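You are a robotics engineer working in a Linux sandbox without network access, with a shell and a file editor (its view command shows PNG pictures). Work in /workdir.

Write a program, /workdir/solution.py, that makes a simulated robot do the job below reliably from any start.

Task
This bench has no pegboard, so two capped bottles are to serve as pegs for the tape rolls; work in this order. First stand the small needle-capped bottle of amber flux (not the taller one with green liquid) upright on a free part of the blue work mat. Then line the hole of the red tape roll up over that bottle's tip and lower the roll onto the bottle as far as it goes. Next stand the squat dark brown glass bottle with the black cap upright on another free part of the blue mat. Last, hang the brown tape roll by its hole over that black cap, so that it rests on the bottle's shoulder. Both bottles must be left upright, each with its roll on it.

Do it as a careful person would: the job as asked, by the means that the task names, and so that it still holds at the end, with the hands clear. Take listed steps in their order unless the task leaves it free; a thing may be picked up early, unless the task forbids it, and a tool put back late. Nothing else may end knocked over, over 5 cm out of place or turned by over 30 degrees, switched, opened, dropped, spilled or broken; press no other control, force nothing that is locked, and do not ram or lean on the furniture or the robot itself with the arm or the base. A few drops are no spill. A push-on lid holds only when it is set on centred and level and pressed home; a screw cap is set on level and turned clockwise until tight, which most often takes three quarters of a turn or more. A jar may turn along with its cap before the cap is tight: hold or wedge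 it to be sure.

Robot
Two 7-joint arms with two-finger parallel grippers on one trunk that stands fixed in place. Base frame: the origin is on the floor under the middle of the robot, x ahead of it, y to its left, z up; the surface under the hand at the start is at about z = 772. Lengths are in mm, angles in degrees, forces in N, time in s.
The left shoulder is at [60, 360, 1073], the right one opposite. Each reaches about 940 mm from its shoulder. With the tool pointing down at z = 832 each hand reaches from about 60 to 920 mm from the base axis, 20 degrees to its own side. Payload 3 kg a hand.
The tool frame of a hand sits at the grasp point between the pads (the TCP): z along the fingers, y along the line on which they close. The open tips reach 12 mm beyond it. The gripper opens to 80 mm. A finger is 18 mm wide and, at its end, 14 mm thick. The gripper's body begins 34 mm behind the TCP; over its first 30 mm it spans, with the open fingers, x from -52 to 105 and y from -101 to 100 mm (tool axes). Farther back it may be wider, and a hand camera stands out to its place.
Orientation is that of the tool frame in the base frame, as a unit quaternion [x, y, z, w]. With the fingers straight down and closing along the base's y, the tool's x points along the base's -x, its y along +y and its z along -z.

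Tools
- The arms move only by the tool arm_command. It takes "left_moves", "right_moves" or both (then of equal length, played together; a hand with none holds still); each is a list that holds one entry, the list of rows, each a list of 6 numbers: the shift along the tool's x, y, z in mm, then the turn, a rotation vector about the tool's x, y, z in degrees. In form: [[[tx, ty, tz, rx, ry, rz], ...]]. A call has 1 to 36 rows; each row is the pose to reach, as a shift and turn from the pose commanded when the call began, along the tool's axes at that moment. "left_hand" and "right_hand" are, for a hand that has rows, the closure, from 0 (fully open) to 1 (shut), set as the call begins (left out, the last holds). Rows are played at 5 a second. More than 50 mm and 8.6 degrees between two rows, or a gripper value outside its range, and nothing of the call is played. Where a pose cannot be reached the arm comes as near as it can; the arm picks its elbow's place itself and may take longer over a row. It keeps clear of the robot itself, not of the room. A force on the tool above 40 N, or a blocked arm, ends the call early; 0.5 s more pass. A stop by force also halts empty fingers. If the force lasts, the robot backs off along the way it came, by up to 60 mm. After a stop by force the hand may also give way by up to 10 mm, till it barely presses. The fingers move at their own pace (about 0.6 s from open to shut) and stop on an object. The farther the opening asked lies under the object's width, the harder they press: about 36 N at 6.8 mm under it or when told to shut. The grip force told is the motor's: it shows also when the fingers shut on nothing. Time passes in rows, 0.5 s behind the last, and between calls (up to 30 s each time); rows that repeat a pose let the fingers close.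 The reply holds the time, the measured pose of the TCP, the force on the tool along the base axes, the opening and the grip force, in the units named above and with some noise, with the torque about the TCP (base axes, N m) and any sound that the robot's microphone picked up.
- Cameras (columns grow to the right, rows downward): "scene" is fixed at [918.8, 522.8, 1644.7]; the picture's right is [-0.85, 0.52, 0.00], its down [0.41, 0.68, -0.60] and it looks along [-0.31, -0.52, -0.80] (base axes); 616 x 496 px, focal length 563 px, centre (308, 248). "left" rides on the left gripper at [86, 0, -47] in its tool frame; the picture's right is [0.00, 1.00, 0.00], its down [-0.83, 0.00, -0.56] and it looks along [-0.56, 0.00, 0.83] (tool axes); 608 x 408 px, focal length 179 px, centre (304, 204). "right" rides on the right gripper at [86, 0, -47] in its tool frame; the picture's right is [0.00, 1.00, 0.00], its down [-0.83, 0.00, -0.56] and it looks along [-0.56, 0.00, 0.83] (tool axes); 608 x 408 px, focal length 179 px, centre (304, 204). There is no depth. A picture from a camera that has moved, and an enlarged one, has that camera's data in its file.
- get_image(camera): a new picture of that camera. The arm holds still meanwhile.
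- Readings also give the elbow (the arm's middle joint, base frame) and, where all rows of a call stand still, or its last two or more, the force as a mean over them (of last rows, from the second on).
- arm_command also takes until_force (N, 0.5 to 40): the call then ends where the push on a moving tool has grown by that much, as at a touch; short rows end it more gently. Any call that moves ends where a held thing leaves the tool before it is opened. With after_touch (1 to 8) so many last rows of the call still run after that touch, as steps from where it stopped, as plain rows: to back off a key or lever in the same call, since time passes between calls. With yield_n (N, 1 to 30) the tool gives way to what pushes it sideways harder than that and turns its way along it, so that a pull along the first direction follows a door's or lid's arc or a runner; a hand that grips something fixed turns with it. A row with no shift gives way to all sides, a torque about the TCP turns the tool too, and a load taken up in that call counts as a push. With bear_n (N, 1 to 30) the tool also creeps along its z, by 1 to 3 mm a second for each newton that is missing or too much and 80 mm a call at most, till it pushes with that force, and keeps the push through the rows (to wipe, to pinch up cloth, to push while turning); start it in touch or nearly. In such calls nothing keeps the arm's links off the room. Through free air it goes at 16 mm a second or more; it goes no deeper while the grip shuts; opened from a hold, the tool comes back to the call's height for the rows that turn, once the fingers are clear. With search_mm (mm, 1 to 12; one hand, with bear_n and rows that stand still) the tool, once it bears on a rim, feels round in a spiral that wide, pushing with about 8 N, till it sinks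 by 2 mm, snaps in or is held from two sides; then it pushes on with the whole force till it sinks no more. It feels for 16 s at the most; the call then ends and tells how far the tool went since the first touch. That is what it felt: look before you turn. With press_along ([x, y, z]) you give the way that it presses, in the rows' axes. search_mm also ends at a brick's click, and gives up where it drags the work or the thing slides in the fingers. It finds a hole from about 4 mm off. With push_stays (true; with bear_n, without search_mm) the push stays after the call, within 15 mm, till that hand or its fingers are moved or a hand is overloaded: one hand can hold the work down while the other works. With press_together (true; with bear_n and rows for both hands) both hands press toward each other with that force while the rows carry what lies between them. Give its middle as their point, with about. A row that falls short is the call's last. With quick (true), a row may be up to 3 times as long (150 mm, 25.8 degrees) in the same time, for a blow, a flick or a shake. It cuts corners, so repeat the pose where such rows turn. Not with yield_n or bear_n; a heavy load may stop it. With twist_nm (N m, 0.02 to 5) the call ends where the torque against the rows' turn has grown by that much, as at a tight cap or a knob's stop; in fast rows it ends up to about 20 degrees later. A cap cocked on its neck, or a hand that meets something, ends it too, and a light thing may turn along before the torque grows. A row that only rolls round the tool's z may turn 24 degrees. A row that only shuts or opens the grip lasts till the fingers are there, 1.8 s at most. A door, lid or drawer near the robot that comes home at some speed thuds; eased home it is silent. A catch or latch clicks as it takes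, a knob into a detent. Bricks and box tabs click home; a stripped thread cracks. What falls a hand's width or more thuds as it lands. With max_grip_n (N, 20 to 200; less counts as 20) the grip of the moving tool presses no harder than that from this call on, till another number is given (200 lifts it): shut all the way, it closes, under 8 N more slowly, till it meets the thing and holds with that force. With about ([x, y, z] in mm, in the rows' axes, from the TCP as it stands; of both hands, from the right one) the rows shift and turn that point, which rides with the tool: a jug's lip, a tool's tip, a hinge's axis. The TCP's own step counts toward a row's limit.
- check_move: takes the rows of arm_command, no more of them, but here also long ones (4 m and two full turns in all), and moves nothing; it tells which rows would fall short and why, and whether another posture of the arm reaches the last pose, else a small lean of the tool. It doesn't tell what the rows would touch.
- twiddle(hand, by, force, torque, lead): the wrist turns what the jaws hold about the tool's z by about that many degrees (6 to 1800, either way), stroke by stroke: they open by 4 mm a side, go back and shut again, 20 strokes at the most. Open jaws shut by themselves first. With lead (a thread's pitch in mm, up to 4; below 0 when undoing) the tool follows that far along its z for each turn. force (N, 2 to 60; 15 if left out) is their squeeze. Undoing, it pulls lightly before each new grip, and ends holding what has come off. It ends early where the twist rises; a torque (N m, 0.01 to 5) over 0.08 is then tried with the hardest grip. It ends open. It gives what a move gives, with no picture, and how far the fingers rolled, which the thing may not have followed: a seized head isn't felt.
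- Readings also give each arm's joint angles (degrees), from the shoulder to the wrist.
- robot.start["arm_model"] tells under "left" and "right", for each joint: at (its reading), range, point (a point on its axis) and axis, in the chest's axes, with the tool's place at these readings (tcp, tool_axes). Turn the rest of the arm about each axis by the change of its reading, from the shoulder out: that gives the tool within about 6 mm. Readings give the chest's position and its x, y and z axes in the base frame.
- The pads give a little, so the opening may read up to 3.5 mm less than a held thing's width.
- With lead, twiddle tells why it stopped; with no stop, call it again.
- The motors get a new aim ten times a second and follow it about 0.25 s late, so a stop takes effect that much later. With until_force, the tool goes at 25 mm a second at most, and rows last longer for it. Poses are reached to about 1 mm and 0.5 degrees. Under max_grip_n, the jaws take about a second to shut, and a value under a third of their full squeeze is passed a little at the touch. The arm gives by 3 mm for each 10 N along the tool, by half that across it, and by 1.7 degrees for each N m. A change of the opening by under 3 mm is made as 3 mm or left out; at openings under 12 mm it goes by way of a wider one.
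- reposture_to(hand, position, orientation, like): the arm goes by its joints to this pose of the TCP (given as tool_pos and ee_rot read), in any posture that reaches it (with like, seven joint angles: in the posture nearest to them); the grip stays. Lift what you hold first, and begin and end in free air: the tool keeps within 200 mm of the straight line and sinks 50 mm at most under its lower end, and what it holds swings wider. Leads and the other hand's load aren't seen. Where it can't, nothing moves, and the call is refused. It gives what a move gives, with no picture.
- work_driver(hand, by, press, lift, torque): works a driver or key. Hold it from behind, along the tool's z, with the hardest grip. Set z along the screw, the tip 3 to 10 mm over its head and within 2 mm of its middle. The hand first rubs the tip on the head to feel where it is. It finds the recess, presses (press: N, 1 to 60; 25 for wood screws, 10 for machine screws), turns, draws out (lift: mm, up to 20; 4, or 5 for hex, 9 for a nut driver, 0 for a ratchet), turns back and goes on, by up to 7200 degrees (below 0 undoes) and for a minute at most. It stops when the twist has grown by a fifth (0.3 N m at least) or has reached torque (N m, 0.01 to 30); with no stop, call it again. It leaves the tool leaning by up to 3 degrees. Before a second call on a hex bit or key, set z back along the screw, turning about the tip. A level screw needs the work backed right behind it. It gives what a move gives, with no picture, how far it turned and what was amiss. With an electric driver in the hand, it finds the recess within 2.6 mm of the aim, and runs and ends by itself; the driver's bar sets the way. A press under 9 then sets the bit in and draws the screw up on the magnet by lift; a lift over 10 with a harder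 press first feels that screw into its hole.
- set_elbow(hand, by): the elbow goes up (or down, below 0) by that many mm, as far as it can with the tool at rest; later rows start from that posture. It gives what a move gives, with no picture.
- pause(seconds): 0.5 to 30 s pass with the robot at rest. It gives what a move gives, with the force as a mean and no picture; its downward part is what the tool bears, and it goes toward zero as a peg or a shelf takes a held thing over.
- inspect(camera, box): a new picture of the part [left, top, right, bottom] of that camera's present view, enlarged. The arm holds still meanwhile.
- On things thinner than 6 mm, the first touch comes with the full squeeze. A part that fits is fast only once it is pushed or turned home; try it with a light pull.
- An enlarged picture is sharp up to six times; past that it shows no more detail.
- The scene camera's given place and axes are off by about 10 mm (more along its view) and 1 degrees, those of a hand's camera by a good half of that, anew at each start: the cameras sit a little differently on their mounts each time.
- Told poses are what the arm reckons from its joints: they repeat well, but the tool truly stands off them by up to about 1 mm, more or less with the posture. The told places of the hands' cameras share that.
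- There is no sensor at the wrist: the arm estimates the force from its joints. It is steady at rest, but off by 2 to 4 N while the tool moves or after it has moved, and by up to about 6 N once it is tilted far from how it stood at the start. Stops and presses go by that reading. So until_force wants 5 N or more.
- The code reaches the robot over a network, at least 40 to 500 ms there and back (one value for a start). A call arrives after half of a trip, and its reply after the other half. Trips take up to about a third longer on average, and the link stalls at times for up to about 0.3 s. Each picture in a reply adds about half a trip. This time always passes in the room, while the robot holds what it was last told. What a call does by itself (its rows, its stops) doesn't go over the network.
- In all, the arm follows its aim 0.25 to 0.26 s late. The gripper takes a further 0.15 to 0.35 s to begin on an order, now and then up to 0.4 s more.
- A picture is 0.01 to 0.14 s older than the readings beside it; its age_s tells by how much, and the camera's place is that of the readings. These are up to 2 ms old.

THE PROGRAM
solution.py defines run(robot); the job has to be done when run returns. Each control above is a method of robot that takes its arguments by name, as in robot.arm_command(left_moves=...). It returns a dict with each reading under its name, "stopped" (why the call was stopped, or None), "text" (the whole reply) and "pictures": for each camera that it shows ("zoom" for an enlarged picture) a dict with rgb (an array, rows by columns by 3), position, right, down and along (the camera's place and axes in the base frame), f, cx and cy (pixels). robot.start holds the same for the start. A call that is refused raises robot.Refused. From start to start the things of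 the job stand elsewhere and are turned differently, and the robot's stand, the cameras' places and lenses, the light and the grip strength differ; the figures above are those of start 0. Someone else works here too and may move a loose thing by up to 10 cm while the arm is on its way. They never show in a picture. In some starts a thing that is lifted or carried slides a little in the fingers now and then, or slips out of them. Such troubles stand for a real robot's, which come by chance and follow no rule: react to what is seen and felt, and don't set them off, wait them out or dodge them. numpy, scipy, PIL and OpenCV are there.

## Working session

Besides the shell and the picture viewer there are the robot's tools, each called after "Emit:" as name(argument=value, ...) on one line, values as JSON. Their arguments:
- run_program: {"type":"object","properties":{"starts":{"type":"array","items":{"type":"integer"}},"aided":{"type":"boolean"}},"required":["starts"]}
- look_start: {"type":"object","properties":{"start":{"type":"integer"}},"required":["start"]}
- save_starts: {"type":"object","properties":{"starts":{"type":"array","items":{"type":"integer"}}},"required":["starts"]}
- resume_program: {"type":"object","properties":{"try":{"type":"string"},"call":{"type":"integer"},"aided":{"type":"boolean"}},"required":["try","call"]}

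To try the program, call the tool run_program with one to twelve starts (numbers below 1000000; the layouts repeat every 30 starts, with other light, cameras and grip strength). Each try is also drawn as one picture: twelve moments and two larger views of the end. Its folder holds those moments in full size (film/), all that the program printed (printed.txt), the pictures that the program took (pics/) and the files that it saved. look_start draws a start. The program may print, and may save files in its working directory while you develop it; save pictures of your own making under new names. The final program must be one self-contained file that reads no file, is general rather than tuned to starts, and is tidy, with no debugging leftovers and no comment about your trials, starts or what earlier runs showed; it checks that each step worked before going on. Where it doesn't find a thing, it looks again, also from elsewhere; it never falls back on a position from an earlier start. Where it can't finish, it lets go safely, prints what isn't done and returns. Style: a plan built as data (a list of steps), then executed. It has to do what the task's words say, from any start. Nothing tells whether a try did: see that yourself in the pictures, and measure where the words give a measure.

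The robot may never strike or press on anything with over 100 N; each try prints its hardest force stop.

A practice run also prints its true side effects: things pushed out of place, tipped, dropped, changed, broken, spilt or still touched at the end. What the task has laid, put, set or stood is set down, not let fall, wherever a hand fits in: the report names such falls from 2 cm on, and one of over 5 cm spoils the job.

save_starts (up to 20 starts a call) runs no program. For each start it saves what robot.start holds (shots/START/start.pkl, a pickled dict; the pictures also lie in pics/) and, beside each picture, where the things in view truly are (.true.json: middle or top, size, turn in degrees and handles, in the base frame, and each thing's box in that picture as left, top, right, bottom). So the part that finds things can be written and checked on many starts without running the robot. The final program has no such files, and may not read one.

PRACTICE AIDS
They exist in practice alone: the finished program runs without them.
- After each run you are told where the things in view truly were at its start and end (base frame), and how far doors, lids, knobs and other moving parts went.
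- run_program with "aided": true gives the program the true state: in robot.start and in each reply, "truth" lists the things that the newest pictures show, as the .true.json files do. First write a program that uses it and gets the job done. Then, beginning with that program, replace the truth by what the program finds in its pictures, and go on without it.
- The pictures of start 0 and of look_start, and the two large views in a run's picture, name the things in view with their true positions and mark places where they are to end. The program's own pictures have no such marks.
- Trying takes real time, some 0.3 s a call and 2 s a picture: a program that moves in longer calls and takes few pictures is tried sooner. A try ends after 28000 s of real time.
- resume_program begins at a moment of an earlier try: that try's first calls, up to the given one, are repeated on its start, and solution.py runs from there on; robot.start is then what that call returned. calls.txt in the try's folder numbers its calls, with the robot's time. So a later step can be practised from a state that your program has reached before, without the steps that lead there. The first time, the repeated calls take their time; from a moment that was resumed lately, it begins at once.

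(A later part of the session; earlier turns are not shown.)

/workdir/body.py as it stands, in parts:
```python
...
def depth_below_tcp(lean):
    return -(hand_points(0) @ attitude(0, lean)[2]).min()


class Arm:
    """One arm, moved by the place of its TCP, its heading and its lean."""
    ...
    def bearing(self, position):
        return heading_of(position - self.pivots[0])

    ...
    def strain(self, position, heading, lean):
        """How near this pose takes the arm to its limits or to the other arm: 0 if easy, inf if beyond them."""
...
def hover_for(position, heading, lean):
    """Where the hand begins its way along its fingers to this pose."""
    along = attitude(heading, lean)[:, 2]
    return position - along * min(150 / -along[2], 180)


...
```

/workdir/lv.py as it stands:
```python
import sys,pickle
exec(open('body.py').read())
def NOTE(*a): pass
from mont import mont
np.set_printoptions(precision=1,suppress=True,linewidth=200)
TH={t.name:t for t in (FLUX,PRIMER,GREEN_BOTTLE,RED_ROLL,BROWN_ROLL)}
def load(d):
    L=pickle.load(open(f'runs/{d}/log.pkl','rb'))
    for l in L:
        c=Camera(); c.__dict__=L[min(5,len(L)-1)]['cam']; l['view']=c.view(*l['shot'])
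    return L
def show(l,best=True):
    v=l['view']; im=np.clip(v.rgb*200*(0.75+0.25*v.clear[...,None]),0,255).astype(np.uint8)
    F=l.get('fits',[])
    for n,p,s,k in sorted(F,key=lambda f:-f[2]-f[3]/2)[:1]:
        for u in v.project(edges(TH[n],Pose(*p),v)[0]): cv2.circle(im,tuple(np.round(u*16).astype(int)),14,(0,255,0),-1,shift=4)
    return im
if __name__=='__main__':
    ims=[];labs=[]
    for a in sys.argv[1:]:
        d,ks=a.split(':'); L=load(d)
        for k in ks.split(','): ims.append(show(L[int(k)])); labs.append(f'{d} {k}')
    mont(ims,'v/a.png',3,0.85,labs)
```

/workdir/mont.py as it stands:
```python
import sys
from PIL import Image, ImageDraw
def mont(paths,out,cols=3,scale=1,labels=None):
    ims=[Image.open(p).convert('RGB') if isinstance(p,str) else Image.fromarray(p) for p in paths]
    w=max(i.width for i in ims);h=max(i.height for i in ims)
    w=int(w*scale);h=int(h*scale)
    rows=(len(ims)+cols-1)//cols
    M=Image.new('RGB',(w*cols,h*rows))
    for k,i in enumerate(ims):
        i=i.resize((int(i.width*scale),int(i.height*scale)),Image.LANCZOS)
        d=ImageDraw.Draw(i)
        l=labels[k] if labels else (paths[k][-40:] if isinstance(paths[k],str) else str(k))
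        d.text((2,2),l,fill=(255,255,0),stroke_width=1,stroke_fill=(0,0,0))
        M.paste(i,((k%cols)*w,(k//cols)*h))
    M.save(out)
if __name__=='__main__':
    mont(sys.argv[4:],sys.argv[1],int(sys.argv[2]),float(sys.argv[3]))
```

```bash
cd /workdir; S() { sed -E 's/: the force on the tool changed.*//; s/(\.[0-9])[0-9]+/\1/g' | cut -c1-165; }; awk '/TEST DROP/{f=1} f' runs/026_start31/dbg.txt | head -42 | S; echo ======; awk '/TEST DROP/{f=1} f' runs/026_start30/dbg.txt | head -20 | S; echo ======; grep -A14 "thread (-10" runs/026_start32/dbg.txt | S
```

```text
   arm_command t70.8 [614.2, 225.7, 870.4] gap 0.0 F [-0.3, 0.0, -0.6] q [ 48  51   2  78 -67  34 -84] stopped: TEST DROP, the held thing left the tool 
   arm_command t73.0 [614.2, 225.7, 870.4] gap 0.0 F [-0.2, 0.0, -0.6] q [ 48  51   2  78 -67  34 -84]  
   arm_command t75.3 [614.2, 225.7, 870.3] gap 41.8 F [-1.8, 0.3, -0.6] q [ 48  51   2  79 -67  34 -83]  
   arm_command t77.5 [564.9, 222.2, 920.0] gap 41.8 F [-0.6, 0.0, -1.5] q [ 50  40   2  90 -68  36 -80]  
78 [8] h4 l44 fit flux bottle [616.4 236.7 789. ] tilt 3.3 sup 0.3 like 0.3 err [11.4  0.7 16. ] ttilt 91
78 [10] h4 l44 fit flux bottle [616.3 236.2 784.1] tilt 1.4 sup 0.2 like 0.3 err [11.3  0.2 11.1] ttilt 91
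78 [11] h4 l44 fit flux bottle [583.6 233.4 786. ] tilt 2.1 sup 0.1 like 0.2 err [-21.4  -2.6  13. ] ttilt 91
78 [12] h4 l44 fit flux bottle [605.2 235.6 774. ] tilt 90.9 sup 0.7 like 0.8 err [ 0.2 -0.4  1. ] ttilt 91
78 [12] h4 l44 fit flux bottle [605.2 235.6 774. ] tilt 90.9 sup 0.7 like 0.8 err [ 0.2 -0.4  1. ] ttilt 91
78 [12] h4 l44 fit flux bottle [605.3 237.5 773.4] tilt 90.3 sup 0.2 like 0.4 err [0.3 1.5 0.4] ttilt 91
78 [12] h4 l44 step stand the flux bottle on the mat
78 [12] h4 l44 grasp 14.0 [581.7 234.2 779.1] -176.5 -24
   reposture_to t91.8 [514.6, 229.7, 929.4] gap 41.8 F [-0.5, 0.3, -0.6] q [ 56  37  -1  91 -28  41  71]  
92 [13] h-177 l-24 fit flux bottle [604.2 236.3 773.4] tilt 90.8 sup 0.7 like 0.7 err [-0.8  0.3  0.4] ttilt 91
92 [13] h-177 l-24 fit flux bottle [607.1 237.9 770.9] tilt 91.2 sup 0.2 like 0.4 err [ 2.1  1.9 -2.1] ttilt 91
92 [13] h-177 l-24 fit flux bottle [605.6 233.6 772.6] tilt 90.8 sup 0.2 like 0.2 err [ 0.6 -2.4 -0.4] ttilt 91
   arm_command t94.0 [557.2, 233.7, 833.2] gap 41.8 F [-0.6, -0.9, -0.7] q [ 54  51  -3  81 -28  35  71]  
94 [14] h-177 l-24 fit flux bottle [605.  236.4 773.3] tilt 91.3 sup 0.7 like 0.6 err [0.  0.4 0.3] ttilt 91
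94 [14] h-177 l-24 fit flux bottle [606.8 235.9 772.7] tilt 91.4 sup 0.2 like 0.2 err [ 1.8 -0.1 -0.3] ttilt 91
94 [14] h-177 l-24 fit flux bottle [609.  237.9 772. ] tilt 90.9 sup 0.2 like 0.4 err [ 4.   1.9 -1. ] ttilt 91
   arm_command t98.0 [582.0, 235.4, 778.1] gap 41.8 F [-0.6, -0.8, -0.8] q [ 53  61  -3  72 -28  34  69]  
98 [15] h-177 l-24 fit flux bottle [605.1 236.3 773.9] tilt 91.7 sup 0.5 like 0.0 err [0.1 0.3 0.9] ttilt 91
98 [15] h-177 l-24 fit flux bottle [585.6 228.6 772.3] tilt 87.2 sup 0.2 like 0.0 err [-19.4  -7.4  -0.7] ttilt 91
98 [15] h-177 l-24 fit flux bottle [612.5 230.  774.1] tilt 92.9 sup 0.2 like 0.0 err [ 7.5 -6.   1.1] ttilt 91
98 [15] h-177 l-24 grasp 14.0 [581.6 235.  778.2] -176.5 -24
   arm_command t100.2 [563.7, 234.5, 818.1] gap 41.8 F [0.3, 0.4, -0.9] q [ 54  54  -3  79 -28  35  70]  
   arm_command t102.4 [563.7, 234.2, 944.5] gap 41.8 F [-1.1, -0.3, -0.7] q [ 53  42  -1  81 -25  44  65]  
   reposture_to t103.6 [514.7, 230.9, 929.2] gap 41.8 F [0.2, 0.3, -0.2] q [ 57  37  -2  90 -28  40  71]  
104 [16] h-177 l-24 fit flux bottle [604.6 236.2 773.2] tilt 90.8 sup 0.8 like 0.7 err [-0.4  0.2  0.2] ttilt 91
104 [16] h-177 l-24 fit flux bottle [607.2 236.1 771.3] tilt 92.6 sup 0.2 like 0.2 err [ 2.2  0.1 -1.7] ttilt 91
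104 [16] h-177 l-24 fit flux bottle [606.1 238.6 771.7] tilt 91.9 sup 0.2 like 0.3 err [ 1.1  2.6 -1.3] ttilt 91
   arm_command t105.8 [556.8, 233.8, 831.1] gap 41.8 F [1.2, 0.9, -1.1] q [ 54  52  -3  81 -28  35  70]  
106 [17] h-177 l-24 fit flux bottle [604.7 236.3 773.6] tilt 91.3 sup 0.7 like 0.6 err [-0.3  0.3  0.6] ttilt 91
106 [17] h-177 l-24 fit flux bottle [608.4 236.2 772.4] tilt 91.0 sup 0.2 like 0.3 err [ 3.4  0.2 -0.6] ttilt 91
106 [17] h-177 l-24 fit flux bottle [609.8 237.9 772. ] tilt 90.6 sup 0.2 like 0.4 err [ 4.8  1.9 -1. ] ttilt 91
   arm_command t109.7 [581.0, 234.8, 777.6] gap 41.8 F [0.1, 0.0, 0.7] q [ 53  61  -3  72 -27  34  69]  
110 [18] h-177 l-24 fit flux bottle [604.9 236.1 773.8] tilt 91.5 sup 0.5 like 0.0 err [-0.1  0.1  0.8] ttilt 91
110 [18] h-177 l-24 fit flux bottle [592.1 227.4 773. ] tilt 88.1 sup 0.1 like 0.0 err [-12.9  -8.6  -0. ] ttilt 91
110 [18] h-177 l-24 fit flux bottle [607.2 230.8 773. ] tilt 88.6 sup 0.3 like 0.0 err [ 2.2 -5.2 -0. ] ttilt 91
110 [18] h-177 l-24 grasp 14.0 [581.3 234.9 778.5] -176.5 -24
   arm_command t111.8 [562.5, 233.6, 817.7] gap 41.8 F [0.8, -0.7, -1.3] q [ 53  54  -2  79 -30  35  71]  
   arm_command t114.0 [563.2, 233.4, 944.1] gap 41.8 F [1.4, -0.8, -0.1] q [ 52  42   0  81 -26  44  66]  
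======
   arm_command t65.8 [823.5, 56.3, 871.3] gap 0.0 F [1.0, 0.8, 1.0] q [  23   63    7   62  -59   20 -114] stopped: TEST DROP, the held thing left the tool 
   arm_command t67.9 [823.5, 56.3, 871.3] gap 0.0 F [1.1, 0.7, 1.0] q [  23   63    7   62  -59   20 -114]  
   arm_command t70.0 [823.5, 56.3, 871.2] gap 41.3 F [1.0, 0.8, 1.1] q [  23   63    7   62  -59   20 -114]  
   arm_command t72.0 [774.0, 49.1, 921.4] gap 41.3 F [1.7, 1.4, 0.3] q [  25   48    4   81  -64   17 -105]  
72 [8] h9 l45 fit flux bottle [814.6  42.4 790.7] tilt 3.8 sup 0.2 like 0.0 err [-100.4   52.4   18.7] ttilt 91
72 [10] h9 l45 fit flux bottle [913.3  -8.2 775.7] tilt 93.0 sup 0.6 like 0.7 err [-1.7  1.8  3.7] ttilt 91
72 [10] h9 l45 fit flux bottle [913.6  -8.2 775. ] tilt 92.9 sup 0.6 like 0.7 err [-1.4  1.8  3. ] ttilt 91
72 [10] h9 l45 fit flux bottle [918.1  -3.3 775.3] tilt 90.1 sup 0.2 like 0.3 err [3.1 6.7 3.3] ttilt 91
72 [10] h9 l45 step stand the flux bottle on the mat
72 [10] h9 l45 grasp inf [932.8 -22.1 779.3] -58.3 -24
   arm_command t81.0 [774.1, 49.0, 921.1] gap 41.3 F [1.6, 1.4, 0.3] q [  25   48    4   81  -64   17 -105]  
   arm_command t82.6 [774.0, 49.0, 921.1] gap 41.3 F [1.6, 1.4, 0.3] q [  25   48    4   81  -64   17 -105]  
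83 [11] h9 l45 fit flux bottle [913.3  -8.2 775.6] tilt 92.8 sup 0.6 like 0.7 err [-1.7  1.8  3.6] ttilt 91
83 [11] h9 l45 fit flux bottle [912.8 -11.  772.4] tilt 89.6 sup 0.2 like 0.5 err [-2.2 -1.   0.4] ttilt 91
83 [11] h9 l45 fit flux bottle [915.4  -5.3 776.1] tilt 91.5 sup 0.2 like 0.4 err [0.4 4.7 4.1] ttilt 91
83 [11] h9 l45 step stand the flux bottle on the mat
83 [11] h9 l45 grasp inf [932.5 -22.  779.9] -58.1 -24
   arm_command t85.4 [774.1, 49.0, 921.1] gap 41.3 F [1.6, 1.4, 0.2] q [  25   48    4   81  -64   17 -105]  
   arm_command t86.9 [774.1, 49.0, 921.1] gap 41.3 F [1.7, 1.4, 0.3] q [  25   48    4   81  -64   17 -105]  
87 [12] h9 l45 fit flux bottle [913.2  -8.2 775.7] tilt 92.8 sup 0.6 like 0.7 err [-1.8  1.8  3.7] ttilt 91
======
130 [17] h17 l41 thread (-10, 0) [ 0.   0.9 -2.3]
   arm_command t131.8 [632.4, 164.1, 779.6] gap 47.0 F [2.0, 1.4, 7.2] q [ 47  57  -9  83 -71  10 -86]  
   arm_command t133.8 [632.2, 164.1, 779.6] gap 47.0 F [1.7, 2.0, 7.0] q [ 47  57  -9  83 -71  10 -85]  
   arm_command t136.1 [632.1, 163.3, 939.1] gap 47.0 F [0.3, 0.8, -0.2] q [  39   38    3   94  -59   20 -105]  
   arm_command t138.2 [632.1, 163.4, 939.1] gap 47.0 F [0.4, 0.7, -0.2] q [  39   38    3   94  -59   20 -105]  
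   arm_command t142.8 [632.9, 163.5, 841.4] gap 47.0 F [1.3, 1.2, -0.1] q [ 44  49  -4  88 -68  14 -92]  
   arm_command t145.9 [633.2, 163.3, 792.9] gap 47.0 F [1.2, 0.2, 1.2] q [ 46  55  -7  84 -71  11 -87] stopped in row 12 (right hand)
   arm_command t147.3 [633.7, 163.3, 792.5] gap 47.0 F [1.0, 0.4, 2.0] q [ 46  55  -8  84 -72  11 -86] stopped in row 4 (right hand)
   arm_command t149.3 [632.3, 163.5, 792.4] gap 72.0 F [1.5, 0.1, 0.7] q [ 45  55  -7  84 -71  12 -87]  
   arm_command t151.4 [589.3, 149.5, 845.2] gap 72.0 F [1.6, 1.2, -0.5] q [ 49  43  -9  98 -75  12 -82]  
151 [18] h17 l41 fit red roll [633.1 165.1 770.6] tilt 8.6 sup 0.8 like 0.9 err [ 0.1  1.1 -1.4] ttilt 0
151 [18] h17 l41 fit red roll [633.  164.3 770.9] tilt 4.1 sup 0.7 like 0.9 err [-0.   0.3 -1.1] ttilt 0
151 [18] h17 l41 fit red roll [633.2 165.1 770.6] tilt 9.1 sup 0.8 like 0.9 err [ 0.2  1.1 -1.4] ttilt 0
151 [19] h17 l41 fit flux bottle [630.9 161.7 788.8] tilt 0.0 sup 0.3 like 0.3 err [-2.1 -2.3  1.8] ttilt 0
151 [20] h17 l41 fit flux bottle [630.9 161.7 797. ] tilt 0.8 sup 0.4 like 0.5 err [-2.1 -2.3 10. ] ttilt 0
```

```bash
cd /workdir && S() { sed -E 's/: the force on the tool changed.*//; s/(\.[0-9])[0-9]+/\1/g; s/ F \[[^]]*\] q \[[^]]*\]//' | cut -c1-150; }; for f in $(grep -l "held thing left" runs/0[12][0-5]*/dbg.txt runs/01[6-9]*/dbg.txt 2>/dev/null); do echo $f; grep -B3 -m1 "held thing left" $f | S; done; sed -n '/13[0-9]\.[0-9] s/p' runs/026_start32/calls.txt; python3 lv.py 026_start31:13,14,15 026_start30:8,9,10
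```

```text
runs/020_start4/dbg.txt
   arm_command t190.6 [485.9, 87.4, 778.1] gap 47.6  
191 [34] h-13 l20 carry [604.4 -11.8 783.9] 0.5 0 [565.5   8.4 831.3 -27.4  20. ]
   arm_command t191.8 [485.1, 87.3, 808.0] gap 47.6  
   arm_command t193.4 [555.1, 19.0, 827.8] gap 0.0 stopped in row 5 (right hand): the held thing left the tool; the commanded pose is now the measured
runs/022_start12/dbg.txt
183 [29] h-21 l20 fit brown roll [501.7  -8.1 772. ] tilt 0.2 sup 0.7 like 0.7 err [-0.3 -0.1 -0. ] ttilt 0
   arm_command t186.6 [501.0, -8.6, 778.1] gap 46.0  
187 [29] h-21 l20 carry [624.3 131.9 783.3] 0.7 0 [579.  135.  830.3  -3.9  19.9]
   arm_command t188.5 [501.2, -8.3, 808.3] gap 36.0 stopped in row 2 (right hand): the held thing left the tool; the commanded pose is now the measure
58 130.3 s arm_command
59 131.8 s arm_command
60 133.8 s arm_command
61 136.1 s arm_command
62 138.2 s arm_command
```

View /workdir/v/a.png

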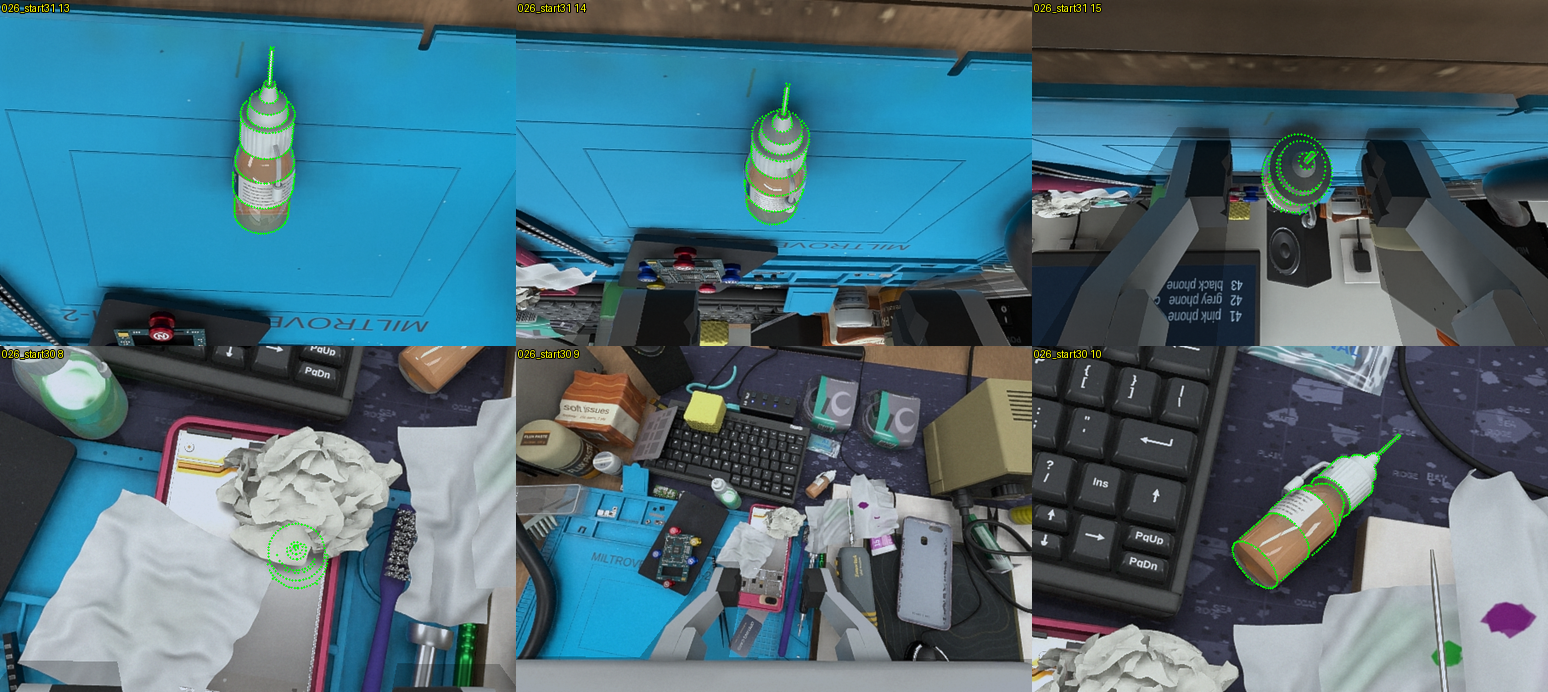

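```bash
cd /workdir && cat > tv12.py <<'E'
from lv import *
st=pickle.load(open('shots/30/start.pkl','rb'))
class R: start=st
arm=Arm(R(),'right'); print(arm.limits.tolist(), np.linalg.norm(arm.home_tcp-arm.pivots[5]))
print([(l,round(depth_below_tcp(l))) for l in (-45,-35,-30,-24,0,30,45,50,55,60,66,75)])
for p in ((882,10),(910,-10),(860,20),(882,-90),(915,-110)):
    pos=np.array([*p,778.]); b=arm.bearing(pos); print(p,round(b))
    for lean in (-24,0,15,30,45,50):
        print('  ',lean,' '.join(f'{d}' for d in range(-15,301,15) if arm.strain(pos,b-d,lean)<np.inf and arm.strain(hover_for(pos,b-d,lean),b-d,lean)<np.inf), '| beyond:',' '.join(f'{d}' for d in range(-75,-15,15) if arm.strain(pos,b-d,lean)<np.inf))
E
python3 tv12.py
```

```text
[[-164.0, 164.0], [-99.0, 99.0], [-164.0, 164.0], [6.0, 174.0], [-164.0, 164.0], [-33.0, 179.0], [-209.0, 119.0]] 224.9085598883465
[(-45, 50), (-35, 32), (-30, 23), (-24, 15), (0, 12), (30, 15), (45, 15), (50, 18), (55, 23), (60, 28), (66, 34), (75, 41)]
(882, 10) 24
   -24  | beyond: 
   0  | beyond: 
   15  | beyond: 
   30  | beyond: 
   45  | beyond: 
   50  | beyond: 
(910, -10) 22
   -24  | beyond: 
   0  | beyond: 
   15  | beyond: 
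   30  | beyond: 
   45  | beyond: 
   50  | beyond: 
(860, 20) 25
   -24  | beyond: 
   0  | beyond: 
   15  | beyond: 
   30  | beyond: 
   45 0 15 30 | beyond: 
   50 0 15 30 | beyond: 
(882, -90) 18
   -24 165 180 195 | beyond: 
   0  | beyond: 
   15  | beyond: 
   30 0 15 30 | beyond: 
   45 0 15 30 45 | beyond: 
   50 0 15 30 45 | beyond: 
(915, -110) 16
   -24  | beyond: 
   0  | beyond: 
   15  | beyond: 
   30  | beyond: 
   45 0 15 | beyond: 
   50 0 15 | beyond: 
```

```bash
cd /workdir && S() { sed -E 's/: the force on the tool changed.*//; s/(\.[0-9][0-9])[0-9]+/\1/g; s/ F \[[^]]*\] q \[[^]]*\]//' | cut -c1-150; }; grep -A22 "151 \[19\]" runs/026_start32/dbg.txt | S; echo; tail -8 runs/026_start32/dbg.txt | S; python3 lv.py 026_start32:18,19,20,22,23,54
```

```text
151 [19] h17 l41 fit flux bottle [630.9 161.7 788.8] tilt 0.0 sup 0.37 like 0.31 err [-2.1 -2.3  1.8] ttilt 0
151 [20] h17 l41 fit flux bottle [630.9 161.7 797. ] tilt 0.8 sup 0.42 like 0.51 err [-2.1 -2.3 10. ] ttilt 0
151 [22] h17 l41 fit flux bottle [631.5 161.3 796.2] tilt 4.6 sup 0.44 like 0.54 err [-1.5 -2.7  9.2] ttilt 0
151 [23] h17 l41 fit flux bottle [542.8 186.6 777.7] tilt 92.1 sup 0.10 like 0.40 err [-90.2  22.6  -9.3] ttilt 0
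151 [23] h17 l41 fit flux bottle [543.2 188.4 777.3] tilt 90.7 sup 0.07 like 0.37 err [-89.8  24.4  -9.7] ttilt 0
151 [23] h17 l41 fit flux bottle [540.5 187.  776.4] tilt 100.7 sup 0.10 like 0.39 err [-92.5  23.  -10.6] ttilt 0
151 [24] h17 l41 fit flux bottle [542.2 259.8 776.8] tilt 95.3 sup 0.16 like 0.41 err [-90.8  95.8 -10.2] ttilt 0
151 [24] h17 l41 fit flux bottle [545.9 258.7 777.8] tilt 88.4 sup 0.09 like 0.39 err [-87.1  94.7  -9.2] ttilt 0
151 [24] h17 l41 fit flux bottle [542.4 257.7 778. ] tilt 94.4 sup 0.19 like 0.35 err [-90.6  93.7  -9. ] ttilt 0
151 [25] h17 l41 fit flux bottle [560.2 320.  776.9] tilt 90.3 sup 0.15 like 0.39 err [-72.8 156.  -10.1] ttilt 0
151 [25] h17 l41 fit flux bottle [556.1 315.  778.6] tilt 90.2 sup 0.24 like 0.36 err [-76.9 151.   -8.4] ttilt 0
151 [25] h17 l41 fit flux bottle [552.1 319.9 773.6] tilt 90.4 sup 0.23 like 0.34 err [-80.9 155.9 -13.4] ttilt 0
   arm_command t166.4 [561.1, 140.7, 878.8] gap 72.0  
   arm_command t167.9 [532.1, 132.4, 945.0] gap 72.0  
   reposture_to t169.6 [533.3, 199.7, 944.6] gap 72.0  
170 [26] h-18 l30 fit flux bottle [631.6 164.1 786.3] tilt 3.6 sup 0.43 like 0.46 err [-1.4  0.1 -0.7] ttilt 0
170 [28] h-18 l30 fit flux bottle [631.2 164.4 787. ] tilt 3.4 sup 0.50 like 0.45 err [-1.8  0.4  0. ] ttilt 0
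170 [29] h-18 l30 fit flux bottle [536.4 260.9 776.6] tilt 89.9 sup 0.14 like 0.39 err [-96.6  96.9 -10.4] ttilt 0
170 [29] h-18 l30 fit flux bottle [535.3 257.4 777.7] tilt 87.2 sup 0.13 like 0.37 err [-97.7  93.4  -9.3] ttilt 0
170 [29] h-18 l30 fit flux bottle [537.7 264.8 776.7] tilt 86.7 sup 0.18 like 0.37 err [-95.3 100.8 -10.3] ttilt 0
170 [30] h-18 l30 fit flux bottle [622.3 171.8 777.5] tilt 89.5 sup 0.12 like 0.36 err [-10.7   7.8  -9.5] ttilt 0
170 [30] h-18 l30 fit flux bottle [623.1 172.7 778. ] tilt 94.8 sup 0.15 like 0.36 err [-9.9  8.7 -9. ] ttilt 0
170 [30] h-18 l30 fit flux bottle [620.5 170.2 779.7] tilt 87.8 sup 0.15 like 0.36 err [-12.5   6.2  -7.3] ttilt 0

277 [52] h-10 l20 fit brown roll [640.5  41.1 792.9] tilt 0.1 sup 0.97 like 0.95 err [-0.5  1.1 -1.1] ttilt 0
277 [52] h-10 l20 fit brown roll [640.4  41.5 792.8] tilt 2.5 sup 0.80 like 0.94 err [-0.6  1.5 -1.2] ttilt 0
277 [52] h-10 l20 fit brown roll [640.5  41.1 792.9] tilt 0.1 sup 0.98 like 0.95 err [-0.5  1.1 -1.1] ttilt 0
277 [53] h-10 l20 fit red roll [632.6 165.7 770. ] tilt 0.6 sup 0.76 like 0.67 err [-0.4  1.7 -2. ] ttilt 0
277 [53] h-10 l20 fit red roll [632.6 165.7 770. ] tilt 0.6 sup 0.76 like 0.67 err [-0.4  1.7 -2. ] ttilt 0
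277 [53] h-10 l20 fit red roll [632.6 165.7 770. ] tilt 0.6 sup 0.76 like 0.67 err [-0.4  1.7 -2. ] ttilt 0
277 [54] h-10 l20 fit flux bottle [633.2 164.  787.1] tilt 0.0 sup 0.68 like 0.41 err [ 0.2 -0.   0.1] ttilt 0
   arm_command t282.1 [601.2, 47.2, 907.9] gap 72.2  
```

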